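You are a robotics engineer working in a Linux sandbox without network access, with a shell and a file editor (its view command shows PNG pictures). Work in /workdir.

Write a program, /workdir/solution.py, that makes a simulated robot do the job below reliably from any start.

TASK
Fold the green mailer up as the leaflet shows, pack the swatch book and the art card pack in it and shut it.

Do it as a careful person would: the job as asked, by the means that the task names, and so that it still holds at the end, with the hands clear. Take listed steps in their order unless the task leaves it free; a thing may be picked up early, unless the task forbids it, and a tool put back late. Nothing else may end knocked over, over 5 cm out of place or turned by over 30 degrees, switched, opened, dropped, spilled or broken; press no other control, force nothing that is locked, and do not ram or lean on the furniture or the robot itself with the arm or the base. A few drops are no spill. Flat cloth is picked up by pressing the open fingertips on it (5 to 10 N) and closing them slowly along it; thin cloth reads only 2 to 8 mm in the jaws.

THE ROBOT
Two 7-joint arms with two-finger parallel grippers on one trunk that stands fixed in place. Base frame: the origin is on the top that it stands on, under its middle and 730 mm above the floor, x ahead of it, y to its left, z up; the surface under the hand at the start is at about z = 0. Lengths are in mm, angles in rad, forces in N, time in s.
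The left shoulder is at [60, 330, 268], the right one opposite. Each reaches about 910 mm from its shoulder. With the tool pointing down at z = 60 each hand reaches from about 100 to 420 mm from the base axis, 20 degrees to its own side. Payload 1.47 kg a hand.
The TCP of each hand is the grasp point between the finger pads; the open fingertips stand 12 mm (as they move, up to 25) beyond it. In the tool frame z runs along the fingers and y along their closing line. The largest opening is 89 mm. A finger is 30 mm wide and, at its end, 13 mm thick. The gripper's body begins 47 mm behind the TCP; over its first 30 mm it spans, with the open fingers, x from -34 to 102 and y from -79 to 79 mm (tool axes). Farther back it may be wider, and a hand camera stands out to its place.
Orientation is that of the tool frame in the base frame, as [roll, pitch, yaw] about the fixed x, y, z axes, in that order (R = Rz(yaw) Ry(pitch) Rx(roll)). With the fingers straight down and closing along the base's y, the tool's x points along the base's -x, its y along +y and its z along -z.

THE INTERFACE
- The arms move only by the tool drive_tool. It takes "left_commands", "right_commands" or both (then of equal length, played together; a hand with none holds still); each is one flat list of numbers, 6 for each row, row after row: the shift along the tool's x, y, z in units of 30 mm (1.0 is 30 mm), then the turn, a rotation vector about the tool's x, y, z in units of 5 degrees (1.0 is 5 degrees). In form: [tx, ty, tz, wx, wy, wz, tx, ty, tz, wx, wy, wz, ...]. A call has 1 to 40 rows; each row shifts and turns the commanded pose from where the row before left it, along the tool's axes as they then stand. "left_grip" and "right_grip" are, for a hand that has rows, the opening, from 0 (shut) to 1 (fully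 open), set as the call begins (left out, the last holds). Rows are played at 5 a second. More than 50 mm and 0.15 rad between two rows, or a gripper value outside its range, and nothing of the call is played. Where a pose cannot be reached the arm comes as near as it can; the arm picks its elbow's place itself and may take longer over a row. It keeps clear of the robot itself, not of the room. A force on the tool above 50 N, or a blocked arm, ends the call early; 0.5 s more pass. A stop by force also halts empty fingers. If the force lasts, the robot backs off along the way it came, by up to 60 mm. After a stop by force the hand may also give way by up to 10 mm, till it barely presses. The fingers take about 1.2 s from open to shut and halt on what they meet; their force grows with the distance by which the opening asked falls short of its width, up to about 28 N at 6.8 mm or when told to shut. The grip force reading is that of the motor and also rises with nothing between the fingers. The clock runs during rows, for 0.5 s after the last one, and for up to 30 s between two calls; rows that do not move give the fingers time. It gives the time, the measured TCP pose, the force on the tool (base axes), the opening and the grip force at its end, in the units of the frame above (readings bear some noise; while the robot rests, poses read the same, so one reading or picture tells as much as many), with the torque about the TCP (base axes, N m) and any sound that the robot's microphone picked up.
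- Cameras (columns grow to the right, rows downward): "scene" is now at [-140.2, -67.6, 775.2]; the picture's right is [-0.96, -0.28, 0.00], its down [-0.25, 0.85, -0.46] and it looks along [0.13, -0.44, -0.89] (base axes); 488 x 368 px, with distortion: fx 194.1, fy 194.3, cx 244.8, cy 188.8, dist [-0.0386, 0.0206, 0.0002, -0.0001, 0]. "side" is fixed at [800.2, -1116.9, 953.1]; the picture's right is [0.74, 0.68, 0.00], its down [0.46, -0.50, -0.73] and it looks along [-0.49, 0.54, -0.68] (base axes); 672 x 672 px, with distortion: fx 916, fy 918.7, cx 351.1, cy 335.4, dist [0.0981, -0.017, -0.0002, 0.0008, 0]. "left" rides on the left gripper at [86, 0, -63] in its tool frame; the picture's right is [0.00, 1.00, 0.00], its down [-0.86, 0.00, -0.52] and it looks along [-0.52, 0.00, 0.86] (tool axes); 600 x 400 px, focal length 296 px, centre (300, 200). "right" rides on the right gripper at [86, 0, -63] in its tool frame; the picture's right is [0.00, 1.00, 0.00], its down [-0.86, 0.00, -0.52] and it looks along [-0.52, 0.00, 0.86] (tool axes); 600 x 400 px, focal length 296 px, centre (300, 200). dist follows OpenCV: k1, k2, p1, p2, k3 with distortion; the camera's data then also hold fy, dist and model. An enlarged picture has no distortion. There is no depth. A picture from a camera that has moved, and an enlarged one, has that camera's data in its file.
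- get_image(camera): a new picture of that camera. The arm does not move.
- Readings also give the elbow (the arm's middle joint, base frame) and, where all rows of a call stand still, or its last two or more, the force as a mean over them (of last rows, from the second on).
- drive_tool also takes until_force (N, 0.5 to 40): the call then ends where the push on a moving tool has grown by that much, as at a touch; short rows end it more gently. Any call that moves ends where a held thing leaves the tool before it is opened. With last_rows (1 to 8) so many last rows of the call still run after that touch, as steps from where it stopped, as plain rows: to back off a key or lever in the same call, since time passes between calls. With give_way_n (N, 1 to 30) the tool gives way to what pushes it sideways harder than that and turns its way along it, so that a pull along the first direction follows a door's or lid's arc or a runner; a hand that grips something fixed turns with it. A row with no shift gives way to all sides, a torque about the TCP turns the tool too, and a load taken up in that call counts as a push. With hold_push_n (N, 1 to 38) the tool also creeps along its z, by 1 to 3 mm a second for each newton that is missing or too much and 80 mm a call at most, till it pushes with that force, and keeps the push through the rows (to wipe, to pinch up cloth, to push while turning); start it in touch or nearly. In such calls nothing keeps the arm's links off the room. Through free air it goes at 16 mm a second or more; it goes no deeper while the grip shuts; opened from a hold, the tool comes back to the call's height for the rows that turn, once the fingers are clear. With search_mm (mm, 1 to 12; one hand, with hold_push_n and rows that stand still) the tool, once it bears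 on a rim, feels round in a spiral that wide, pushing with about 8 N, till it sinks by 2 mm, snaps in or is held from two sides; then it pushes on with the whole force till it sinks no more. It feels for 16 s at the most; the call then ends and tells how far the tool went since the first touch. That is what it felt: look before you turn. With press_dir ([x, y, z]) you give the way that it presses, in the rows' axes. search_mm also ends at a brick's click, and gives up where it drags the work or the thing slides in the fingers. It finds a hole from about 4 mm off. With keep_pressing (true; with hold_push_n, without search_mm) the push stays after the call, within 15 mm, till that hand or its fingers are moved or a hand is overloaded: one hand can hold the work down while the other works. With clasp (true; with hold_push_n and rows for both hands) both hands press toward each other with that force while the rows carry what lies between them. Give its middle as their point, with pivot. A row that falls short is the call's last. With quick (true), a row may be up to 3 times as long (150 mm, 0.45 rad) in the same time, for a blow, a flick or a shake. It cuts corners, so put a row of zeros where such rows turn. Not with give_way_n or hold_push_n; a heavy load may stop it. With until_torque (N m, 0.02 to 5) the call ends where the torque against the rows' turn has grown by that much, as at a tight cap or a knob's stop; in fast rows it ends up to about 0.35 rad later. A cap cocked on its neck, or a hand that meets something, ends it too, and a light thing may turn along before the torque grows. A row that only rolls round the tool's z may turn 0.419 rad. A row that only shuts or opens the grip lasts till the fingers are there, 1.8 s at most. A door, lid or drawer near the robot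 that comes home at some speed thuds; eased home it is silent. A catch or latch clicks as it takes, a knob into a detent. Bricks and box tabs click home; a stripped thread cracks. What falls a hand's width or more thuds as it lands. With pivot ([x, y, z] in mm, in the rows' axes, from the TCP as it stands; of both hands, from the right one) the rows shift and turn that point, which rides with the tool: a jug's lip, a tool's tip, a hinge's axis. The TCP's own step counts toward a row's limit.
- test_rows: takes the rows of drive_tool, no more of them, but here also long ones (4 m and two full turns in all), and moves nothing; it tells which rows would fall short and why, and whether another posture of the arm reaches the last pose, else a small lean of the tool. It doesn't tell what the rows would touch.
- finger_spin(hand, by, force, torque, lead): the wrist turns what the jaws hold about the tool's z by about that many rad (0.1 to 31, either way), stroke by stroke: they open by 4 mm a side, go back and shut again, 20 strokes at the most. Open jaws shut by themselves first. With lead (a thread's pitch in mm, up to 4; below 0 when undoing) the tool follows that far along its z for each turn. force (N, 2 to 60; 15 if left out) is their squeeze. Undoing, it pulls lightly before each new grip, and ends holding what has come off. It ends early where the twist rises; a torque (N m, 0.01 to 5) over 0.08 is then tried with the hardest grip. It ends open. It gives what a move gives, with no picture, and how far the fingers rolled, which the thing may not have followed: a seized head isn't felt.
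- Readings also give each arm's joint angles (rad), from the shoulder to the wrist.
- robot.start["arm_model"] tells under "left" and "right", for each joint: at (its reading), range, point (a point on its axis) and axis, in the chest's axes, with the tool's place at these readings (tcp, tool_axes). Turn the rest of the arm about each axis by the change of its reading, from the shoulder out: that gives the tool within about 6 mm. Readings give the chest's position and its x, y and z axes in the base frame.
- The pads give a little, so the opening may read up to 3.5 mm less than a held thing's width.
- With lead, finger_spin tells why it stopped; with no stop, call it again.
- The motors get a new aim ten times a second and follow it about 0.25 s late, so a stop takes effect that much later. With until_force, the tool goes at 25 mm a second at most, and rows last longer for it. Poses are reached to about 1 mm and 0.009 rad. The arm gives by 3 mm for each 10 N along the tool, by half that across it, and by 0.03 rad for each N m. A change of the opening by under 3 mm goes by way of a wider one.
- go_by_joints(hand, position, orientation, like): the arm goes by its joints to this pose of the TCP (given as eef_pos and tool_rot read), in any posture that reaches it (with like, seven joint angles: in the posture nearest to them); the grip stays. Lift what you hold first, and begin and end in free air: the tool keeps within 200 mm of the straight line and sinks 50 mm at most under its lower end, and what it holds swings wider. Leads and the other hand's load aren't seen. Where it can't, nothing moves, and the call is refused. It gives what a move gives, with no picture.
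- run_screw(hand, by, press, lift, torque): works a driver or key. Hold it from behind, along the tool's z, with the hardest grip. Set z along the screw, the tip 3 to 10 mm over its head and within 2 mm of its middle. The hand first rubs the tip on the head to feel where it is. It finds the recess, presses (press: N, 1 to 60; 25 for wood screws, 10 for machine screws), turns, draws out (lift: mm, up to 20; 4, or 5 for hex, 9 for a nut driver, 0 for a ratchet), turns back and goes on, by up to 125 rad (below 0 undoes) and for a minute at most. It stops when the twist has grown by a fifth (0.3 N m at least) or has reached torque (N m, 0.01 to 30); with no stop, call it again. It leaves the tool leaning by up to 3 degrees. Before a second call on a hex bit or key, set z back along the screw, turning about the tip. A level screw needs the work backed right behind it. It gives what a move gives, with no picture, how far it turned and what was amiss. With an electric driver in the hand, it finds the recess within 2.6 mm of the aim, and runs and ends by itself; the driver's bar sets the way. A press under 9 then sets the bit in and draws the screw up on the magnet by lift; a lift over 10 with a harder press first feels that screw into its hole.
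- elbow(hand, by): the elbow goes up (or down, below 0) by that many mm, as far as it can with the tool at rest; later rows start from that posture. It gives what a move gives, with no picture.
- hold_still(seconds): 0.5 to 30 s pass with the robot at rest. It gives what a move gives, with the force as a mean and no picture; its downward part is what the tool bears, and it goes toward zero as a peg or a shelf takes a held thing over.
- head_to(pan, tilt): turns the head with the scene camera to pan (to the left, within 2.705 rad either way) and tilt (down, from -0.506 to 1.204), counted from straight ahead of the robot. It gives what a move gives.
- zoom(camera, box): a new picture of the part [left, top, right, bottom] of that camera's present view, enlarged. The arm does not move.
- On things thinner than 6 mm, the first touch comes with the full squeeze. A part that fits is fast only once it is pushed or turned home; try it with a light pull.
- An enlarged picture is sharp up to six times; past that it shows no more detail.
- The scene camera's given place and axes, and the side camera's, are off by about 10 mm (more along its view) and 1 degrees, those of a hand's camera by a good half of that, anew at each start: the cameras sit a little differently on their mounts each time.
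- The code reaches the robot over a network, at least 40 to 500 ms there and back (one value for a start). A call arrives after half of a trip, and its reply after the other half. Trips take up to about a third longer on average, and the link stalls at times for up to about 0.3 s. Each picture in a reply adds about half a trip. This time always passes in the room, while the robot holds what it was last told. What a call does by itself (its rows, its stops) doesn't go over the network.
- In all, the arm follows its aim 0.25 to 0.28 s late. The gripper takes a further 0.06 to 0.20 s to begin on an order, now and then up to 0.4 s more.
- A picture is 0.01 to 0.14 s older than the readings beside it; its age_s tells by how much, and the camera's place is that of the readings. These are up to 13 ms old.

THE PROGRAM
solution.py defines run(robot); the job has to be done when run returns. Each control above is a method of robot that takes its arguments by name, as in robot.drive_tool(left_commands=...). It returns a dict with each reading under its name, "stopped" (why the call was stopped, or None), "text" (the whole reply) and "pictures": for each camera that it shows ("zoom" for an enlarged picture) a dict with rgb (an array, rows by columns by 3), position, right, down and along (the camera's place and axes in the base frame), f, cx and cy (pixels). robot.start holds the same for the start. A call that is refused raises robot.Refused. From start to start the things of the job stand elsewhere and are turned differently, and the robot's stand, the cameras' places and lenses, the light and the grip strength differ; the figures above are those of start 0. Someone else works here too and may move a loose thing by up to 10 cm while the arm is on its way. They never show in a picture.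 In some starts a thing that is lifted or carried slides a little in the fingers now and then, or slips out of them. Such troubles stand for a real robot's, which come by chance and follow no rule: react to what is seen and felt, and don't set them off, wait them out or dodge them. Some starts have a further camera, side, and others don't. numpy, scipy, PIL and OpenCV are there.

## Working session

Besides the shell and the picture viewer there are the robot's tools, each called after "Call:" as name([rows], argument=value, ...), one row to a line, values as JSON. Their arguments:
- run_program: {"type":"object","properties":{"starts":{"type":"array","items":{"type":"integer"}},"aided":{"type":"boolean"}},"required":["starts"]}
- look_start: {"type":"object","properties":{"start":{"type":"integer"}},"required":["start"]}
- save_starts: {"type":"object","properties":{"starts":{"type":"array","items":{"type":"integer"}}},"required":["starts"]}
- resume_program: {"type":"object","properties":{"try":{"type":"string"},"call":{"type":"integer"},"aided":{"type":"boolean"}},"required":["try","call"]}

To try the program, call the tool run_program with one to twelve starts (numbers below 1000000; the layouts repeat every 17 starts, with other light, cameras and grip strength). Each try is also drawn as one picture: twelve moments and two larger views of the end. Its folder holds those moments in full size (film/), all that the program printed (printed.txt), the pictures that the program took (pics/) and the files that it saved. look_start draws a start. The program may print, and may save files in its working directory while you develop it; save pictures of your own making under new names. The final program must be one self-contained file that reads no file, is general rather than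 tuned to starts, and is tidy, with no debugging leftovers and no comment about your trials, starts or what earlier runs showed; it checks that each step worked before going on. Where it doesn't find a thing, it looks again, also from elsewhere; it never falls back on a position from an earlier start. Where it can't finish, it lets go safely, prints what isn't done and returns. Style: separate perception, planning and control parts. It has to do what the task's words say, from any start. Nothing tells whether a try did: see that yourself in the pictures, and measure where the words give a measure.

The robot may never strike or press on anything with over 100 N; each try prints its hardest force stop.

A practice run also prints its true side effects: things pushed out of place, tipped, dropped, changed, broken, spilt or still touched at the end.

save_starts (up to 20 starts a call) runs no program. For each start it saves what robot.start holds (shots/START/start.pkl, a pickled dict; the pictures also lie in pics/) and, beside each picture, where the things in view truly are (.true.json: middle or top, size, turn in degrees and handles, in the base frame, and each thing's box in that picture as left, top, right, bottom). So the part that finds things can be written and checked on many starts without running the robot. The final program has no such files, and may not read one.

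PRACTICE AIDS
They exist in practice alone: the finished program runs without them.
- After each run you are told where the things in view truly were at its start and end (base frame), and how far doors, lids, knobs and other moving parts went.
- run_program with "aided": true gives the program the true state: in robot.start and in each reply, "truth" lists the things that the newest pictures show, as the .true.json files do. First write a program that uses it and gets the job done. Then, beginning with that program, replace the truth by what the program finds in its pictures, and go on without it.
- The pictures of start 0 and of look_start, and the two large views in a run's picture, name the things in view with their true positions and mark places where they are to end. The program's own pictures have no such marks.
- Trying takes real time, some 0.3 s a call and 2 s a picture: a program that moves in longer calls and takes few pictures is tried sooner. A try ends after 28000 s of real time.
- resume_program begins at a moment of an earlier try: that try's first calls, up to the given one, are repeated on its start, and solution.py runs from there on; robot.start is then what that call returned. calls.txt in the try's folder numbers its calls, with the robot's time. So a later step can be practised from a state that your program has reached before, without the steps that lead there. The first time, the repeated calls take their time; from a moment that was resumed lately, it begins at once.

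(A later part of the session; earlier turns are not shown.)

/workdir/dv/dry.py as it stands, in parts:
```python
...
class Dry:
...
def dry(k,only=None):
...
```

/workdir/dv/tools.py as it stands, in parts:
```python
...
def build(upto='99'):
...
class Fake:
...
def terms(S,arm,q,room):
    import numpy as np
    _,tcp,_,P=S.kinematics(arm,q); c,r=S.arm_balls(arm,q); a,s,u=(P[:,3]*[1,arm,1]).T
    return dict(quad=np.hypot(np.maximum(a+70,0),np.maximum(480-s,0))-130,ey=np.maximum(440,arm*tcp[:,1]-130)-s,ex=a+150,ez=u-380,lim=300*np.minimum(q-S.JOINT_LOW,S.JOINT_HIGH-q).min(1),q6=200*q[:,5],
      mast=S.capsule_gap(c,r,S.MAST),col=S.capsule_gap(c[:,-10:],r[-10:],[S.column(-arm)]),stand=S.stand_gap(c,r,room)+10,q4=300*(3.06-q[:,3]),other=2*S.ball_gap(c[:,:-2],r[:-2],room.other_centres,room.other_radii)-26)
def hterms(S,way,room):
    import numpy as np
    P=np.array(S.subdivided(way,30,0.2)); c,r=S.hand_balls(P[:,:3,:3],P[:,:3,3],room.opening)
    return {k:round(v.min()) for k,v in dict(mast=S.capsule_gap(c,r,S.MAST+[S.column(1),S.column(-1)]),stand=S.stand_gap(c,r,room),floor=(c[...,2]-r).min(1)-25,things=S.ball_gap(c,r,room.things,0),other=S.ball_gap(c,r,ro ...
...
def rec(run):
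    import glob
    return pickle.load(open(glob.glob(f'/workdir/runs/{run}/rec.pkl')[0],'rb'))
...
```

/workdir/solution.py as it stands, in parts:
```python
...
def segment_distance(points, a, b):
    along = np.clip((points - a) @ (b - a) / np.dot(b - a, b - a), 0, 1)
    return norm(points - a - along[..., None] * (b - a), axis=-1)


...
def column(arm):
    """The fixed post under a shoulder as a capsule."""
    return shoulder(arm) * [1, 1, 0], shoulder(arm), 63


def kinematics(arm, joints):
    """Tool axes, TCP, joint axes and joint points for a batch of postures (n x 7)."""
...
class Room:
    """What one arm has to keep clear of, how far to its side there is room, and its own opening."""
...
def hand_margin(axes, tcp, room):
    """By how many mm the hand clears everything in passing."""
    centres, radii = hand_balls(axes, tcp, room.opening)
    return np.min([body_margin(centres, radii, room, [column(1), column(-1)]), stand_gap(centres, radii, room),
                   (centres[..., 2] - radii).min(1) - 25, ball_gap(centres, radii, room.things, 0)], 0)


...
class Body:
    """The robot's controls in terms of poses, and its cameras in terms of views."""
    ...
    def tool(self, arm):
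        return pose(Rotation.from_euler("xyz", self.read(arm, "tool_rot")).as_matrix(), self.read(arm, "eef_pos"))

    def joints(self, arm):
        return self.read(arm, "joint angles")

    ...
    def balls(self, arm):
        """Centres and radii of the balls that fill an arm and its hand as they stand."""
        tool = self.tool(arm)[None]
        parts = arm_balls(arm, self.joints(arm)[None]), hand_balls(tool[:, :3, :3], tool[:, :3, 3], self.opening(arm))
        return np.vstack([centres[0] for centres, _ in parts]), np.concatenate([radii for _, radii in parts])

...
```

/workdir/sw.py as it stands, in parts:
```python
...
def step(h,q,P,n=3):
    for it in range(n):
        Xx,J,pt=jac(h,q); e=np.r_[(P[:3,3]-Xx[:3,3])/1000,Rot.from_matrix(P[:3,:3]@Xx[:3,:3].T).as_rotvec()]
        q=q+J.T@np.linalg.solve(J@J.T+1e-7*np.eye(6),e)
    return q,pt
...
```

Call:
run_program(starts=[6,0,5,15], aided=true)

```text
start 6: the program ran to its end; ended at 404 s after 221 calls; force stops 1, the hardest at 58 N; side effects: none; picture: runs/073_start6/film.png
truly, at the start (base frame, mm): green mailer middle [265.0, -9.0, 2.0], turned 92.0 degrees; swatch book middle [246.0, -392.0, 9.0], turned 88.0 degrees; green mailer inside top [261.0, -9.0, 3.0], turned 92.0 degrees; art card pack middle [262.0, 266.0, 9.0], turned 38.0 degrees; green mailer right front ear middle [344.0, 104.0, 2.0], turned to -0.0 degrees (shut 90.0, open 0.0); green mailer front wall middle [349.0, -5.0, 2.0], turned to -0.0 degrees (shut 90.0, open 0.0); green mailer right outer wall middle [260.0, 110.0, 2.0], turned to -0.0 degrees (shut 90.0, open 0.0); green mailer right wall top middle [259.0, 144.0, 2.0], turned to 0.0 degrees (shut 90.0, open 0.0); green mailer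 right inner wall middle [257.0, 177.0, 2.0], turned to 0.0 degrees (shut 90.0, open 0.0); green mailer left front ear middle [353.0, -114.0, 2.0], turned to -0.0 degrees (shut 90.0, open 0.0); green mailer left inner wall middle [273.0, -195.0, 2.0], turned to 0.0 degrees (shut 90.0, open 0.0); green mailer right back ear middle [178.0, 96.0, 2.0], turned to 0.0 degrees (shut 90.0, open 0.0); green mailer left wall top middle [272.0, -161.0, 2.0], turned to 0.0 degrees (shut 90.0, open 0.0); green mailer back wall middle [181.0, -12.0, 2.0], turned to -0.0 degrees (shut 90.0, open 0.0); green mailer left outer wall middle [271.0, -128.0, 2.0], turned to -0.0 degrees (shut 90.0, open 0.0); green mailer left back ear middle [187.0, -121.0, 2.0], turned to 0.0 degrees (shut 90.0, open 0.0)
truly, at the end (base frame, mm): green mailer middle [215.0, 32.0, 2.0], turned 124.0 degrees; swatch book middle [246.0, -392.0, 9.0], turned 88.0 degrees; green mailer inside top [211.0, 30.0, 3.0], turned 124.0 degrees; art card pack middle [256.0, -290.0, 9.0], turned 0.0 degrees; green mailer right front ear middle [205.0, 156.0, 30.0], turned to -0.9 degrees (shut 90.0, open 0.0); green mailer front wall middle [265.0, 66.0, 31.0], turned to 76.2 degrees (shut 90.0, open 0.0); green mailer right lid wing middle [93.0, 69.0, 112.0], turned to 0.2 degrees (shut 90.0, open 0.0); green mailer lid middle [148.0, -13.0, 112.0], turned to 4.3 degrees (shut 90.0, open 0.0); green mailer right outer wall middle [148.0, 130.0, 2.0], turned to 0.1 degrees (shut 90.0, open 0.0); green mailer back wall middle [163.0, -3.0, 31.0], turned to 74.6 degrees (shut 90.0, open 0.0); green mailer right back ear middle [100.0, 85.0, 29.0], turned to -8.8 degrees (shut 90.0, open 0.0); green mailer right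 wall top middle [129.0, 159.0, 2.0], turned to -0.4 degrees (shut 90.0, open 0.0); green mailer tuck flap middle [136.0, -21.0, 190.0], turned to 1.0 degrees (shut 90.0, open 0.0); green mailer right inner wall middle [111.0, 186.0, 2.0], turned to 0.3 degrees (shut 90.0, open 0.0); green mailer left front ear middle [326.0, -24.0, 30.0], turned to -0.9 degrees (shut 90.0, open 0.0); green mailer left lid wing middle [204.0, -95.0, 112.0], turned to 0.8 degrees (shut 90.0, open 0.0)
truly, parts that move: green mailer right front ear turns from 90 (shut) to 0 (open) degrees: -0 at the start, -4.4 to -0 on the way, -0.9 at the end; green mailer front wall turns from 90 (shut) to 0 (open) degrees: -0 at the start, -0 to 139.7 on the way, 76.2 at the end; green mailer right outer wall turns from 90 (shut) to 0 (open) degrees: -0 at the start, -0 to 0.3 on the way, 0.1 at the end; green mailer right wall top turns from 90 (shut) to 0 (open) degrees: 0 at the start, -0.6 to 0 on the way, -0.4 at the end; green mailer right inner wall turns from 90 (shut) to 0 (open) degrees: 0 at the start, 0 to 0.6 on the way, 0.3 at the end; green mailer left front ear turns from 90 (shut) to 0 (open) degrees: -0 at the start, -4.4 to -0 on the way, -0.9 at the end; green mailer left inner wall turns from 90 (shut) to 0 (open) degrees: 0 at the start, 0 to 0 on the way, 0 at the end; green mailer right back ear turns from 90 (shut) to 0 (open) degrees: 0 at the start, -22.8 to 0.3 on the way, -8.8 at the end
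3 TROUBLE stopped in row 2 (right hand): the force on the tool passed its limit at 58 N (the reading
5 TROUBLE the back panel stands at 75 degrees
6 TROUBLE the left hand was stopped again and again
6 TROUBLE the left arm has no clear way
685s 221 calls {'go_by_joints': 139, 'drive_tool': 428, 'head_to': 5, 'get_image': 13, 'zoom': 56}

start 0: the program ran to its end; ended at 70 s after 35 calls; force stops 0; side effects: none; picture: runs/073_start0/film.png
truly, at the start (base frame, mm): green mailer middle [239.0, -383.0, 2.0], turned 114.0 degrees; swatch book middle [101.0, -643.0, 9.0], turned -60.0 degrees; green mailer inside top [235.0, -384.0, 3.0], turned 114.0 degrees; art card pack middle [17.0, -121.0, 9.0], turned 112.0 degrees; green mailer left lid wing middle [125.0, -541.0, 2.0], turned to 0.0 degrees (shut 90.0, open 0.0); green mailer tuck flap middle [13.0, -482.0, 2.0], turned to -0.0 degrees (shut 90.0, open 0.0); green mailer left back ear middle [207.0, -516.0, 2.0], turned to 0.0 degrees (shut 90.0, open 0.0); green mailer lid middle [86.0, -450.0, 2.0], turned to -0.0 degrees (shut 90.0, open 0.0); green mailer right front ear middle [271.0, -250.0, 2.0], turned to -0.0 degrees (shut 90.0, open 0.0); green mailer left inner wall middle [314.0, -553.0, 2.0], turned to 0.0 degrees (shut 90.0, open 0.0); green mailer left wall top middle [301.0, -523.0, 2.0], turned to 0.0 degrees (shut 90.0, open 0.0); green mailer left outer wall middle [287.0, -492.0, 2.0], turned to -0.0 degrees (shut 90.0, open 0.0); green mailer back wall middle [161.0, -417.0, 2.0], turned to -0.0 degrees (shut 90.0, open 0.0); green mailer front wall middle [316.0, -349.0, 2.0], turned to 0.0 degrees (shut 90.0, open 0.0); mailer leaflet middle [-201.0,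 -443.0, 133.0], turned 88.0 degrees; green mailer right inner wall middle [164.0, -213.0, 2.0], turned to 0.0 degrees (shut 90.0, open 0.0)
truly, at the end (base frame, mm): green mailer middle [239.0, -383.0, 2.0], turned 114.0 degrees; swatch book middle [101.0, -643.0, 9.0], turned -60.0 degrees; green mailer inside top [235.0, -384.0, 3.0], turned 114.0 degrees; art card pack middle [17.0, -121.0, 9.0], turned 112.0 degrees
truly, parts that move: green mailer left lid wing turns from 90 (shut) to 0 (open) degrees: 0 at the start, 0 to 0 on the way, 0 at the end; green mailer tuck flap turns from 90 (shut) to 0 (open) degrees: -0 at the start, -0 to -0 on the way, -0 at the end; green mailer left back ear turns from 90 (shut) to 0 (open) degrees: 0 at the start, 0 to 0 on the way, 0 at the end; green mailer lid turns from 90 (shut) to 0 (open) degrees: -0 at the start, -0 to -0 on the way, -0 at the end; green mailer right front ear turns from 90 (shut) to 0 (open) degrees: -0 at the start, -0 to -0 on the way, -0 at the end; green mailer left inner wall turns from 90 (shut) to 0 (open) degrees: 0 at the start, 0 to 0 on the way, 0 at the end; green mailer left wall top turns from 90 (shut) to 0 (open) degrees: 0 at the start, 0 to 0 on the way, 0 at the end; green mailer left outer wall turns from 90 (shut) to 0 (open) degrees: -0 at the start, -0 to -0 on the way, -0 at the end
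1 TROUBLE go_by_joints was refused: it found no way there; nothing moved
1 TROUBLE go_by_joints was refused: it found no way there; nothing moved
122s 35 calls {'go_by_joints': 33, 'drive_tool': 9, 'head_to': 6, 'get_image': 8, 'zoom': 16}

start 5: the program ran to its end; ended at 440 s after 202 calls; force stops 0; side effects: none; picture: runs/073_start5/film.png
truly, at the start (base frame, mm): green mailer middle [178.0, 62.0, 2.0], turned 126.0 degrees; swatch book middle [309.0, 343.0, 9.0], turned -54.0 degrees; green mailer inside top [175.0, 59.0, 3.0], turned 126.0 degrees; art card pack middle [288.0, -306.0, 9.0], turned -143.0 degrees; mailer leaflet middle [491.0, 12.0, 133.0], turned -97.0 degrees; green mailer left inner wall middle [287.0, -89.0, 2.0], turned to 0.0 degrees (shut 90.0, open 0.0); green mailer left front ear middle [309.0, 22.0, 2.0], turned to -0.0 degrees (shut 90.0, open 0.0); green mailer left wall top middle [268.0, -62.0, 2.0], turned to 0.0 degrees (shut 90.0, open 0.0); green mailer left outer wall middle [248.0, -35.0, 2.0], turned to -0.0 degrees (shut 90.0, open 0.0); green mailer front wall middle [246.0, 111.0, 2.0], turned to 0.0 degrees (shut 90.0, open 0.0); green mailer right front ear middle [181.0, 198.0, 2.0], turned to -0.0 degrees (shut 90.0, open 0.0); green mailer left back ear middle [175.0, -75.0, 2.0], turned to 0.0 degrees (shut 90.0, open 0.0); green mailer right outer wall middle [108.0, 158.0, 2.0], turned to -0.0 degrees (shut 90.0, open 0.0); green mailer right wall top middle [88.0, 185.0, 2.0], turned to 0.0 degrees (shut 90.0, open 0.0); green mailer right inner wall middle [69.0, 212.0, 2.0], turned to 0.0 degrees (shut 90.0, open 0.0); green mailer left lid wing middle [100.0, -117.0,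 2.0], turned to 0.0 degrees (shut 90.0, open 0.0)
truly, at the end (base frame, mm): green mailer middle [214.0, -36.0, 2.0], turned 58.0 degrees; swatch book middle [255.0, 366.0, 9.0], turned 0.0 degrees; green mailer inside top [210.0, -34.0, 3.0], turned 58.0 degrees; art card pack middle [257.0, 291.0, 9.0], turned 180.0 degrees; green mailer left front ear middle [207.0, -161.0, 30.0], turned to -0.8 degrees (shut 90.0, open 0.0); green mailer front wall middle [265.0, -69.0, 31.0], turned to 77.0 degrees (shut 90.0, open 0.0); green mailer left lid wing middle [96.0, -79.0, 113.0], turned to 0.6 degrees (shut 90.0, open 0.0); green mailer lid middle [149.0, 5.0, 113.0], turned to 0.7 degrees (shut 90.0, open 0.0); green mailer left outer wall middle [150.0, -137.0, 2.0], turned to 0.0 degrees (shut 90.0, open 0.0); green mailer back wall middle [163.0, -4.0, 32.0], turned to 78.0 degrees (shut 90.0, open 0.0); green mailer left back ear middle [102.0, -93.0, 29.0], turned to -10.3 degrees (shut 90.0, open 0.0); green mailer tuck flap middle [136.0, 13.0, 190.0], turned to 1.0 degrees (shut 90.0, open 0.0); green mailer left wall top middle [132.0, -165.0, 2.0], turned to -0.4 degrees (shut 90.0, open 0.0); green mailer left inner wall middle [114.0, -193.0, 2.0], turned to 0.4 degrees (shut 90.0, open 0.0); green mailer right front ear middle [324.0, 23.0, 30.0], turned to -0.8 degrees (shut 90.0, open 0.0); green mailer right lid wing middle [202.0, 89.0, 113.0], turned to 0.4 degrees (shut 90.0, open 0.0)
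truly, parts that move: green mailer left inner wall turns from 90 (shut) to 0 (open) degrees: 0 at the start, 0 to 0.6 on the way, 0.4 at the end; green mailer left front ear turns from 90 (shut) to 0 (open) degrees: -0 at the start, -4.1 to -0 on the way, -0.8 at the end; green mailer left wall top turns from 90 (shut) to 0 (open) degrees: 0 at the start, -0.6 to 0 on the way, -0.4 at the end; green mailer left outer wall turns from 90 (shut) to 0 (open) degrees: -0 at the start, -0 to 0.8 on the way, 0 at the end; green mailer front wall turns from 90 (shut) to 0 (open) degrees: 0 at the start, 0 to 139.5 on the way, 77 at the end; green mailer right front ear turns from 90 (shut) to 0 (open) degrees: -0 at the start, -4.1 to -0 on the way, -0.8 at the end; green mailer left back ear turns from 90 (shut) to 0 (open) degrees: 0 at the start, -24.2 to 0.7 on the way, -10.3 at the end; green mailer right outer wall turns from 90 (shut) to 0 (open) degrees: -0 at the start, -0 to 0.5 on the way, 0.4 at the end
5 TROUBLE the back panel stands at 76 degrees
6 TROUBLE the right hand was stopped again and again
6 TROUBLE the right arm has no clear way
705s 202 calls {'go_by_joints': 139, 'drive_tool': 440, 'head_to': 5, 'get_image': 20, 'zoom': 52}

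start 15: the program ran to its end; ended at 61 s after 29 calls; force stops 0; side effects: none; picture: runs/073_start15/film.png
truly, at the start (base frame, mm): green mailer middle [228.0, 437.0, 2.0], turned 77.0 degrees; swatch book middle [38.0, 677.0, 9.0], turned -161.0 degrees; green mailer inside top [224.0, 438.0, 3.0], turned 77.0 degrees; art card pack middle [88.0, 101.0, 9.0], turned 91.0 degrees; green mailer right lid wing middle [88.0, 572.0, 2.0], turned to 0.0 degrees (shut 90.0, open 0.0); green mailer right back ear middle [172.0, 562.0, 2.0], turned to 0.0 degrees (shut 90.0, open 0.0); green mailer left front ear middle [284.0, 312.0, 2.0], turned to -0.0 degrees (shut 90.0, open 0.0); green mailer right inner wall middle [271.0, 618.0, 2.0], turned to 0.0 degrees (shut 90.0, open 0.0); green mailer right wall top middle [263.0, 586.0, 2.0], turned to 0.0 degrees (shut 90.0, open 0.0); green mailer tuck flap middle [-12.0, 494.0, 2.0], turned to -0.0 degrees (shut 90.0, open 0.0); green mailer lid middle [65.0, 475.0, 2.0], turned to -0.0 degrees (shut 90.0, open 0.0); green mailer right outer wall middle [256.0, 553.0, 2.0], turned to -0.0 degrees (shut 90.0, open 0.0); green mailer left inner wall middle [185.0, 256.0, 2.0], turned to 0.0 degrees (shut 90.0, open 0.0); green mailer left wall top middle [193.0, 288.0, 2.0], turned to 0.0 degrees (shut 90.0, open 0.0); green mailer back wall middle [146.0, 456.0, 2.0], turned to -0.0 degrees (shut 90.0, open 0.0)
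truly, at the end (base frame, mm): green mailer middle [228.0, 437.0, 2.0], turned 77.0 degrees; swatch book middle [38.0, 677.0, 9.0], turned -161.0 degrees; green mailer inside top [224.0, 438.0, 3.0], turned 77.0 degrees; art card pack middle [88.0, 101.0, 9.0], turned 91.0 degrees; green mailer left front ear middle [284.0, 312.0, 2.0], turned to -0.0 degrees (shut 90.0, open 0.0); green mailer left inner wall middle [185.0, 256.0, 2.0], turned to 0.0 degrees (shut 90.0, open 0.0); green mailer left wall top middle [193.0, 288.0, 2.0], turned to 0.0 degrees (shut 90.0, open 0.0); mailer leaflet middle [474.0, 472.0, 133.0], turned -85.0 degrees; green mailer left outer wall middle [201.0, 321.0, 2.0], turned to -0.0 degrees (shut 90.0, open 0.0); green mailer front wall middle [310.0, 418.0, 2.0], turned to 0.0 degrees (shut 90.0, open 0.0)
truly, parts that move: green mailer right lid wing turns from 90 (shut) to 0 (open) degrees: 0 at the start, 0 to 0 on the way, 0 at the end; green mailer right back ear turns from 90 (shut) to 0 (open) degrees: 0 at the start, 0 to 0 on the way, 0 at the end; green mailer left front ear turns from 90 (shut) to 0 (open) degrees: -0 at the start, -0 to -0 on the way, -0 at the end; green mailer right inner wall turns from 90 (shut) to 0 (open) degrees: 0 at the start, 0 to 0 on the way, 0 at the end; green mailer right wall top turns from 90 (shut) to 0 (open) degrees: 0 at the start, 0 to 0 on the way, 0 at the end; green mailer tuck flap turns from 90 (shut) to 0 (open) degrees: -0 at the start, -0 to -0 on the way, -0 at the end; green mailer lid turns from 90 (shut) to 0 (open) degrees: -0 at the start, -0 to -0 on the way, -0 at the end; green mailer right outer wall turns from 90 (shut) to 0 (open) degrees: -0 at the start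, -0 to -0 on the way, -0 at the end
1 TROUBLE go_by_joints was refused: it found no way there; nothing moved
1 TROUBLE go_by_joints was refused: it found no way there; nothing moved
104s 29 calls {'go_by_joints': 3, 'drive_tool': 2, 'head_to': 8, 'get_image': 7, 'zoom': 20}
```

```bash
cd /workdir; cat > lg <<'E'
for d in $(ls -d runs/$1*); do echo $d; grep "^==" $d/log.txt | cut -c4-${2:-200}; done
E
sh lg 073
```

```text
runs/073_start0
0 @0 find the mailer and th F2 (239,-383,114)  
1 @16 put the things aside F1 (239,-383,114)  TROUBLE go_by_joints was refused: it found no way there; nothing moved
true (239,-383,114) 
1 @22 put the things aside F1 (239,-383,114)  TROUBLE go_by_joints was refused: it found no way there; nothing moved
true (239,-383,114) 
runs/073_start15
0 @0 find the mailer and th F2 (228,437,77)  
1 @16 put the things aside F0 (228,437,77)  TROUBLE go_by_joints was refused: it found no way there; nothing moved
true (228,437,77) 
1 @20 put the things aside F0 (228,437,77)  TROUBLE go_by_joints was refused: it found no way there; nothing moved
true (228,437,77) 
runs/073_start5
0 @0 find the mailer and th F1 (178,62,126)  
1 @15 put the things aside F2 (178,62,126)  
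2 @49 bring the blank before F8 (213,34,124)  
3 @63 raise the front wall F33 (211,33,123) fr71 
4 @90 crease the back wall F21 (251,-120,90) fr43 ba31 
5 @117 stand the long walls u F29 (248,-120,90) fr72 ba76 ber-8 TROUBLE the back panel stands at 76 degrees
true (255,-120,88) fr72 ber-8 ba76
5 @150 stand the long walls u F30 (248,-120,90) fr77 ba83 ber-10 
6 @184 fold the left ears in F2 (248,-120,90) fr77 ba83 ber-10 TROUBLE the right hand was stopped again and again
true (206,-54,60) fr101 ber-10 bel-10 ba78
6 @197 fold the left ears in F1 (248,-120,90) fr77 ba83 ber-10 TROUBLE the right arm has no clear way
true (203,-52,58) fr77 ber-10 bel-10 ba78
runs/073_start6
0 @0 find the mailer and th F1 (265,-9,92)  
1 @15 put the things aside F2 (265,-9,92)  
2 @33 bring the blank before F6 (227,-1,94)  
3 @59 raise the front wall F42 (227,-1,94)  TROUBLE stopped in row 2 (right hand): the force on the tool passed its limit at 58 N (the reading
true (227,-0,94) 
3 @73 raise the front wall F37 (225,-0,95) fr70 
4 @107 crease the back wall F19 (252,118,90) fr44 ba30 
5 @135 stand the long walls u F35 (249,118,90) fr71 ba75 li5 bel-8 TROUBLE the back panel stands at 75 degrees
true (253,118,91) fr71 bel-8 ba75 li5
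5 @168 stand the long walls u F33 (249,118,90) fr76 ba82 li5 bel-9 
6 @203 fold the right ears in F13 (249,118,90) fr76 ba82 li5 bel-9 TROUBLE the left hand was stopped again and again
true (204,50,119) fr101 ber-9 bel-9 ba75 li4
6 @216 fold the right ears in F1 (249,118,90) fr76 ba82 li5 bel-9 TROUBLE the left arm has no clear way
true (200,48,122) fr76 ber-9 bel-9 ba75 li4
```

```bash
cd /workdir; grep -v "^==" runs/073_start6/log.txt | awk '($1>=59&&$1<=70)||($1>=76&&$1<=92)||($1>=123&&$1<=160)||($1>=203)' | cut -d' ' -f1,5- | sed 's/the force on the tool//; s/hand out of reach, approached as far as the arm can//' | cut -c1-170; grep -v "^==" runs/073_start5/log.txt | awk '($1>=184&&$1<=192)' | cut -d' ' -f1,5- | sed 's/the force on the tool//; s/hand out of reach, approached as far as the arm can//' | cut -c1-170;  tail -5 runs/073_start0/log.txt; tail -7 runs/073_start15/log.txt
```

```text
60 go_by r p[275, -110, 172] w88 F[0, 0, 0][-1, 0, 0]  
61 drive r p[192, -21, 87] w0 F[1, 0, 1][0, 0, 0]  
62 go_by l p[362, 30, 130] w0 F[0, -1, -2][0, 0, 0]  
63 drive l p[362, 31, 95] w0 F[1, 0, 0][0, 0, 0]  
64 drive l p[362, 30, 36] w0 F[0, 0, 1][0, 0, 0]  
65 drive l p[362, 30, 24] w0 F[1, 0, 0][-1, -1, 0] stopped in row 5 (left hand):  changed  
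66 drive r p[192, -21, 38] w0 F[0, 0, 0][1, 0, 0]  
67 drive r p[193, -20, 30] w0 F[-1, 0, 1][-2, -1, 4] stopped in row 6 (right hand):  changed 
68 drive r p[193, -20, 28] w0 F[-1, 0, 1][-2, -9, 41]  
69 drive r p[192, -20, 29] w0 F[1, 0, 0][3, 5, 15]  
70 drive r p[193, -19, 29] w0 F[0, -1, 0][-1, -1, 5] stopped in row 2 (right hand):  passed  
76 go_by r p[342, -177, 272] w0 F[0, 0, 1][0, 0, 0]  
77 drive r p[358, -186, 381] w0 F[0, 1, -1][0, 0, -1]  
78 go_by l p[359, 188, 381] w0 F[0, -1, 0][-1, 0, 0]  
79 drive l p[359, 188, 381] w0 F[0, 0, 0][0, 0, 0]  
83 go_by r p[275, -109, 172] w0 F[0, 0, -1][0, 0, 2]  
84 drive r p[192, -18, 88] w0 F[0, 0, -1][0, -1, 0]  
85 go_by l p[363, 30, 130] w0 F[0, -1, 0][0, 1, 0]  
86 drive l p[362, 30, 94] w0 F[0, 0, 0][1, 0, 0]  
87 drive l p[362, 31, 35] w0 F[-1, 0, 0][0, 0, 0]  
88 drive l p[362, 30, 24] w0 F[-1, 0, -1][0, 0, 0] stopped in row 5 (left hand):  changed  
89 drive r p[190, -20, 39] w0 F[1, 0, 0][0, -1, 1]  
90 drive r p[192, -18, 30] w0 F[-1, 0, -1][0, 1, 1] stopped in row 6 (right hand):  changed 
91 drive r p[192, -19, 28] w0 F[0, -1, -1][-4, -6, 36]  
92 drive r p[192, -19, 29] w0 F[0, 0, 0][0, -2, 29]  
123 drive l p[311, 176, 120] w3 F[0, 4, 0][0, -3, 18]  
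124 drive r p[297, -108, 176] w0 F[0, -1, 0][0, -1, -1]  
125 drive l p[336, 178, 48] w3 F[-1, -1, 1][-1, -1, 0]  
126 drive l p[325, 175, 49] w3 F[1, 0, 1][0, 0, 0]  
127 drive l p[325, 176, 48] w64 F[-1, 1, 0][-1, 0, 0]  
128 drive l p[363, 185, 134] w64 F[0, 0, 0][1, 0, 0]  
129 go_by r p[359, -188, 380] w0 F[0, 1, 0][-1, 0, 0]  
130 drive r p[359, -187, 380] w0 F[1, 0, 0][0, 0, 0]  
131 go_by l p[359, 188, 380] w64 F[0, 0, 0][-1, 0, 0]  
132 drive l p[359, 188, 380] w64 F[1, 0, 0][0, 0, -1]  
136 go_by l p[320, 305, 152] w64 F[0, -1, 0][0, 1, 0]  
137 drive l p[321, 305, 138] w0 F[1, 0, 0][1, 0, -1]  
138 drive l p[266, 310, 57] w0 F[0, 0, -1][0, 0, -1]  
139 drive l p[266, 309, 39] w0 F[0, 0, 0][1, 0, 1]  
140 drive l p[265, 310, 28] w0 F[0, 1, 0][0, 0, 0] stopped in row 6 (left hand):  changed  
141 drive l p[265, 310, 27] w0 F[0, 3, 16][-1, 0, 0]  
142 drive l p[265, 310, 27] w0 F[-3, -2, 23][-1, 0, 0]  
143 drive l p[265, 310, 27] w0 F[-4, 0, 31][0, 0, 0]  
144 go_by r p[-28, 126, 188] w0 F[-4, -2, 30][0, 0, 0]  
145 drive r p[-28, 126, 173] w0 F[-4, -1, 30][-1, -1, 0]  
146 drive r p[-27, 126, 90] w0 F[-4, -2, 30][0, -1, 0]  
147 drive r p[195, 99, 73] w0 F[-4, -1, 30][-2, -1, 0]  
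148 drive r p[223, 119, 60] w0 F[-4, -1, 29][-8, -9, 16]  
149 drive r p[227, 119, 55] w0 F[-3, -1, 30][-8, -13, 31]  
150 drive r p[152, 97, 72] w0 F[-3, -1, 30][1, 0, -1]  
151 drive r p[250, 98, 272] w0 F[-3, -1, 31][-1, 0, 0]  
152 go_by r p[375, 96, 130] w0 F[-3, -1, 29][1, 0, 0]  
153 drive r p[373, 96, 112] w0 F[-3, -2, 31][1, 0, 0]  
154 drive r p[374, 97, 52] w0 F[-4, 0, 29][0, 0, 0]  
155 drive r p[290, 96, 52] w0 F[-3, 1, 30][6, -2, 7]  
156 drive r p[352, 95, 134] w0 F[-4, -1, 30][0, 0, 0]  
157 drive l p[319, 304, 134] w0 F[0, 1, 0][0, -1, 1]  
158 drive r p[349, 94, 175] w0 F[0, 0, 0][1, -1, 0]  
159 go_by r p[359, -188, 381] w0 F[1, 0, 0][0, 0, 0]  
160 drive r p[359, -188, 381] w0 F[-1, 2, 0][0, 0, -1]  
204 go_by l p[344, 180, 149] w0 F[0, 0, 0][0, 0, 0]  
205 drive l p[344, 180, 134] w50 F[0, 0, 0][0, 0, 0]  
206 drive l p[306, 171, 51] w50 F[0, 0, 0][0, 0, 0]  
207 drive l p[307, 171, 50] w3 F[0, 0, 0][0, 0, 0]  
208 drive l p[229, 102, 49] w3 F[-1, 2, 4][0, -1, 0]  left : row 8 (row 8: the arm would meet the robot's body; short by 4.0 mm and 0.017 rad)
209 drive l p[229, 101, 49] w3 F[0, -1, 3][1, 0, 0]  left : row 1 (row 1: the arm would meet the robot's body; short by 9.0 mm and 0.052 rad)
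210 drive l p[229, 101, 49] w3 F[-3, 0, 11][1, 0, 0]  left : row 1 (row 1: the arm would meet the robot's body; short by 8.0 mm and 0.052 rad)
211 drive l p[229, 101, 49] w3 F[0, -2, 2][-1, 0, 0]  left : row 1 (row 1: the arm would meet the robot's body; short by 8.0 mm and 0.052 rad)
212 drive l p[229, 101, 49] w3 F[-4, 1, 12][1, 0, 1]  left : row 1 (row 1: the arm would meet the robot's body; short by 8.0 mm and 0.052 rad)
213 drive l p[229, 102, 49] w3 F[-2, 2, 5][0, 1, 0]  left : row 1 (row 1: the arm would meet the robot's body; short by 9.0 mm and 0.052 rad)
217 drive l p[229, 102, 48] w44 F[0, 0, 0][0, 0, 0]  
218 drive l p[212, 101, 119] w44 F[0, 1, 0][0, 0, -1]  
185  go_by r p[342, -181, 149] w0 F[0, 0, 0][1, -1, 0]  
186  drive r p[342, -180, 134] w50 F[0, 0, 0][0, 0, 0]  
187  drive r p[306, -170, 49] w50 F[1, 1, 0][0, -1, 1]  
188  drive r p[306, -169, 49] w3 F[0, 0, -1][0, 0, 0]  
189  drive r p[230, -104, 49] w3 F[-1, 0, 0][0, 0, 0]  right : row 8 (row 8: the arm would meet the robot's body; short by 6.0 mm and 0.035 rad)
190  drive r p[230, -104, 49] w3 F[-1, 0, 0][0, 1, 0]  right : row 1 (row 1: the arm would meet the robot's body; short by 10.0 mm and 0.052 rad)
191  drive r p[230, -104, 49] w3 F[0, 0, 0][1, 1, 1]  right : row 1 (row 1: the arm would meet the robot's body; short by 10.0 mm and 0.052 rad)
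192  drive r p[230, -104, 49] w3 F[0, 0, 0][0, 1, 2]  right : row 1 (row 1: the arm would meet the robot's body; short by 10.0 mm and 0.052 rad)
24 put the things drive r p[359, -187, 380] w89 F[0, -1, 0][0, 0, 0]  
30 put the things go_by r p[360, -278, 491] w89 F[0, 0, 0][0, 0, 0]  
31 put the things drive r p[360, -278, 491] w89 F[0, 0, 1][0, 0, 1]  
== 1 @22 put the things aside F1 (239,-383,114)  TROUBLE go_by_joints was refused: it found no way there; nothing moved
== true (239,-383,114) 
4 find the maile go_by l p[359, 187, 380] w89 F[0, 0, 1][0, 0, 0]  
5 find the maile drive l p[359, 188, 381] w89 F[0, 0, 0][1, 1, -1]  
== 0 @0 find the mailer and th F2 (228,437,77)  
== 1 @16 put the things aside F0 (228,437,77)  TROUBLE go_by_joints was refused: it found no way there; nothing moved
== true (228,437,77) 
== 1 @20 put the things aside F0 (228,437,77)  TROUBLE go_by_joints was refused: it found no way there; nothing moved
== true (228,437,77) 
```

```bash
cd /workdir; export OMP_NUM_THREADS=1 OPENBLAS_NUM_THREADS=1; cut -c1-200 runs/036_start6/printed.txt | head -24; python3 - <<'E'
import sys; sys.path.insert(0,'dv')
from tools import *
import numpy as np
S=build('59')
R=rec('073_start5'); e=[e for e in R['events'] if e['kind']=='fail'][1]; r=R['V'][e['views'][0]]['reading']; b=S.Body(Fake(r))
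room=S.Room(*b.balls(1),np.zeros((1,3))-500,465,0); q=b.joints(-1)[None]
print(q,{k:round(v[0]) for k,v in terms(S,-1,q,room).items()}, hterms(S,[b.tool(-1)]*2,room))
c,rr=b.balls(-1)
for cap in S.MAST+[S.column(-1)]: g=S.segment_distance(c,cap[0],cap[1])-cap[2]-rr; g[:8]=999; print(g.argmin(),g.min().round(),c[g.argmin()])
G=np.linalg.norm(c[:,None]-c,axis=2)-rr[:,None]-rr; G=G[:8,18:]; i,j=np.unravel_index(G.argmin(),G.shape); print('   self',i,j+18,G.min().round())
E
cat > /tmp/t.py <<'E'
import sys; sys.path.insert(0,'/workdir/dv')
from dry import *
import dry as D
raw=Dry.go_by_joints
def g(s,hand,position,orientation,like):
    arm=1 if hand=='left' else -1; b=s.p.body; room=S.Room(*b.balls(-arm),np.zeros((1,3))-500,900,0); q0=b.joints(arm); Q=q0+np.linspace(0,1,9)[:,None]*(np.array(like)-q0); ax,p,_,_=S.kinematics(arm,Q)
    if s.step.startswith('put'): print(hand,np.round(position),np.round(like,2),np.round(q0,1),{k:round(v.min()) for k,v in terms(S,arm,Q,room).items() if v.min()<50},S.hand_margin(ax,p,room).round(), 'astray',np.linalg.norm(p-np.linspace(p[0],p[-1],9),axis=1).max().round())
    return raw(s,hand,position,orientation,like)
Dry.go_by_joints=g; D.STOP='put'
for k in(0,15): print(dry(k))
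E
python3 /tmp/t.py; grep -n "def ears5" -A28 lib*.py | cut -c1-190 | tail -32; grep -n "ears5" runs/0{48,49,50}_start6/solution.py | grep -v def | cut -c1-200
```

```text
    front=69 back=69 ?bear+,fear+,wing+,outer+ M=[287.0, -112.0, 2.0] 89.0 tilt 0
hold r [ 297.7 -303.4   26.8] F [-2.3 -1.2 24.3] w 0.0 ey -330 
behind l [  83.7 -118.5  178.8] F [-0.8  0.3  0.7] w 0.1 ey 280 
144 l [ 258.4 -122.6   61.3] F [-5.2  2.3  7.3] w 0.1 ey 201 
    front=69 back=140 bear+=-6 bear-=-6 ?fear+,outer+,top+,inner+ M=[288.0, -112.0, 2.0] 89.0 tilt 0
148 l [ 260.8 -122.7   58.4] F [-6.1  5.1 13. ] w 0.1 ey 204 
    front=69 back=144 bear+=-14 bear-=-14 ?fear+,outer+,top+,inner+ M=[288.0, -112.0, 2.0] 89.0 tilt 0
152 l [ 262.8 -122.6   55.6] F [-9.   8.  17.3] w 0.1 ey 202 
    front=69 back=148 bear+=-23 bear-=-23 ?fear+,outer+,top+,inner+ M=[288.0, -112.0, 2.0] 89.0 tilt 0
155 l [ 264.2 -122.8   52.9] F [-9.   8.4 19.5] w 0.1 ey 198 
    front=69 back=150 bear+=-32 bear-=-32 ?tuck,fear+,top+,inner+ M=[288.0, -112.0, 2.0] 89.0 tilt 0
    front=69 back=87 bear+=-17 bear-=-17 ?fear+,outer+,top+,inner+ M=[288.0, -112.0, 2.0] 89.0 tilt 0
    front=69 back=87 bear-=-17 ?bear+,outer+,top+,inner+ M=[288.0, -112.0, 2.0] 89.0 tilt 0
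    front=69 back=86 bear-=-17 ?bear+,outer+,top+,inner+ M=[288.0, -112.0, 2.0] 88.0 tilt 0
[[ 0.31 -0.39  0.89  3.    0.29  0.33  3.02]] {'quad': 39, 'ey': 124, 'ex': 121, 'ez': 172, 'lim': 11, 'q6': 66, 'mast': 118, 'col': 339, 'stand': 65, 'q4': 19, 'other': 522} {'floor': -2}
34 113.0 [164.55 -71.65  97.08]
34 77.0 [164.55 -71.65  97.08]
34 124.0 [164.55 -71.65  97.08]
18 62.0 [ 165.25 -211.22  321.33]
   self 0 21 37.0
right [ 359. -278.  491.] [-0.46 -0.29  0.28  1.55  0.37  2.11  0.89] [ 0.1 -0.4  0.1  2.   0.4  1.7  1.1] {'quad': 34} [138. 134. 132. 131. 130. 131. 132. 135. 138.] astray 8.0
left [  22. -124.  155.] [ 0.95  0.17  0.62  2.09  0.16  1.06 -2.86] [-0.  -0.4  0.2  2.   0.4  1.7  1.1] {'quad': 43, 'other': 43} [138. 105. 119. 158. 164. 172. 116.  13.  15.] astray 99.0
left [359. 188. 381.] [ 0.07 -0.39  0.1   2.    0.35  1.7   1.11] [ 0.2 -0.4 -0.   2.7  0.   1.1 -3. ] {'quad': 15, 'lim': 21} [ 91.  99.  86.  88. 105. 107.  96. 106. 138.] astray 21.0
[' 0 put the things aside     plan=-8 arm=-3l[22,-124,30]other[ 1.  0.4 0.6 2.2 0.  0.7 -2.8] mast=-2l[22,-124,30] wide=-1l[260,290,61] ', ' 0 side 1 calls 19']
right [ 92. 106. 155.] [ 0.26  0.46  1.3   2.04 -0.29  1.21  0.11] [-0.  -0.4  0.2  2.   0.4  1.7  1.1] {'quad': 43, 'other': 27} [138. 115.  99.  84.  88. 112. 116.  94.  28.] astray 95.0
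right [ 359. -188.  381.] [-0.02 -0.4   0.17  1.99  0.37  1.71  1.08] [-0.6 -0.6  0.7  2.7  0.4  1.2 -0.2] {'quad': 43} [ 40.  47.  57.  71.  87. 105. 120. 128. 138.] astray 28.0
['15 put the things aside     leaf=-1r[320,-297,69] ', '15 side -1 calls 17']
lib4.py:91:def ears5(b,s,S,hb=104,hf=80,top=172,bk=84):
lib4.py-92-    A,B=arms(s); G=wgrip(s); w=lambda P:S@mirror(P,s)
lib4.py-93-    go(b,A,held(S,hb,G),step=15); way=[w(P) for P in bear5(bk,top)]; ex=S[:3,0]*s; ang(b)
lib4.py-94-    fw=[w(P) for P in fear5(hf,top)]
lib4.py-95-    p1=[sh(way[0],ex*35+Z*70),sh(way[0],ex*20+Z*15)]+way; p2=way[::-1][:8]+[sh(way[7],ex*45+Z*50)]
lib4.py-96-    p3=[sh(fw[0],Z*70+ex*10)]+fw; p4=fw[::-1][:7]+[sh(fw[6],ex*25+Z*70)]
lib4.py-97-    enter(b,B,p1+p2+p3+p4); go(b,B,p1[1:3],grip=0)
lib4.py-98-    go(b,B,way[:-3],step=12); b.say(B,'bear'); ang(b)
lib4.py-99-    for P in way[-3:]: go(b,B,P,step=8); b.say(B,'bear'); ang(b)
lib4.py-100-    go(b,B,p2,step=20); ang(b)
lib4.py-101-    go(b,A,held(S,hf,G),step=15)
lib4.py-102-    go(b,B,p3[:2]); go(b,B,fw[:-3],step=12); b.say(B,'fear'); ang(b)
lib4.py-103-    for P in fw[-3:]: go(b,B,P,step=8); b.say(B,'fear'); ang(b)
lib4.py-104-    go(b,B,p4,step=20); ang(b)
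lib4.py-105-def bear5(back=84,top=172):
lib4.py-106-    f=lambda a,v:np.interp(a,[0,80,130],v)
lib4.py-107-    return [ear_pose(1,back,a,tilt(f(a,[0,-35,-52]),f(a,[-8,-45,-57]),f(a,[34,33,34])),f(a,[46,35,31]),f(a,[20,30,36])) for a in np.linspace(-42,top,15)]
lib4.py-108-def side5(b,s,S,hw=88,far=133):
lib4.py-109-    A,B=arms(s); G=wgrip(s); w=lambda P:S@mirror(P,s); at=lambda *a:w(roller(*a))
lib4.py-110-    go(b,A,held(S,hw,G),step=15)
lib4.py-111-    up=[w(ramp(a)) for a in np.linspace(22,90,8)]
lib4.py-112-    enter(b,B,[sh(w(ramp(15,45)),Z*70),w(ramp(15,45))]+up+[at(72,104,60),at(44,67,60),at(77,20,16)],z=150); go(b,B,w(ramp(15,45)),grip=0)
lib4.py-113-    piv=np.array([-far*s,0,0]); R=rotv(-Y*s*43/(far+217)); go(b,A,held(S@T(R,piv-R@piv),hw,G))
lib4.py-114-    go(b,B,w(ramp(16,0)),step=12); go(b,A,held(S,hw,G)); ang(b)
lib4.py-115-    go(b,B,up,step=12); b.say(B,'up'); ang(b)
lib4.py-116-    go(b,B,[at(115,104,0)]); go(b,B,[at(104,104,60)],grip=60/89,still=3)
lib4.py-117-    go(b,B,[at(72,104,60),at(53,89,60),at(44,67,60)],step=10); b.say(B); ang(b)
lib4.py-118-    for x,z,o in((46,44,56),(56,28,42),(68,20,27)):
lib4.py-119-        go(b,B,at(x,z,o),grip=o/89,step=6,still=3); b.say(B,(x,z)); ang(b)
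runs/048_start6/solution.py:570:    ears5(b,-1,S1,86,86)
runs/050_start6/solution.py:594:    ears5(b,-1,S1,86,84)
```

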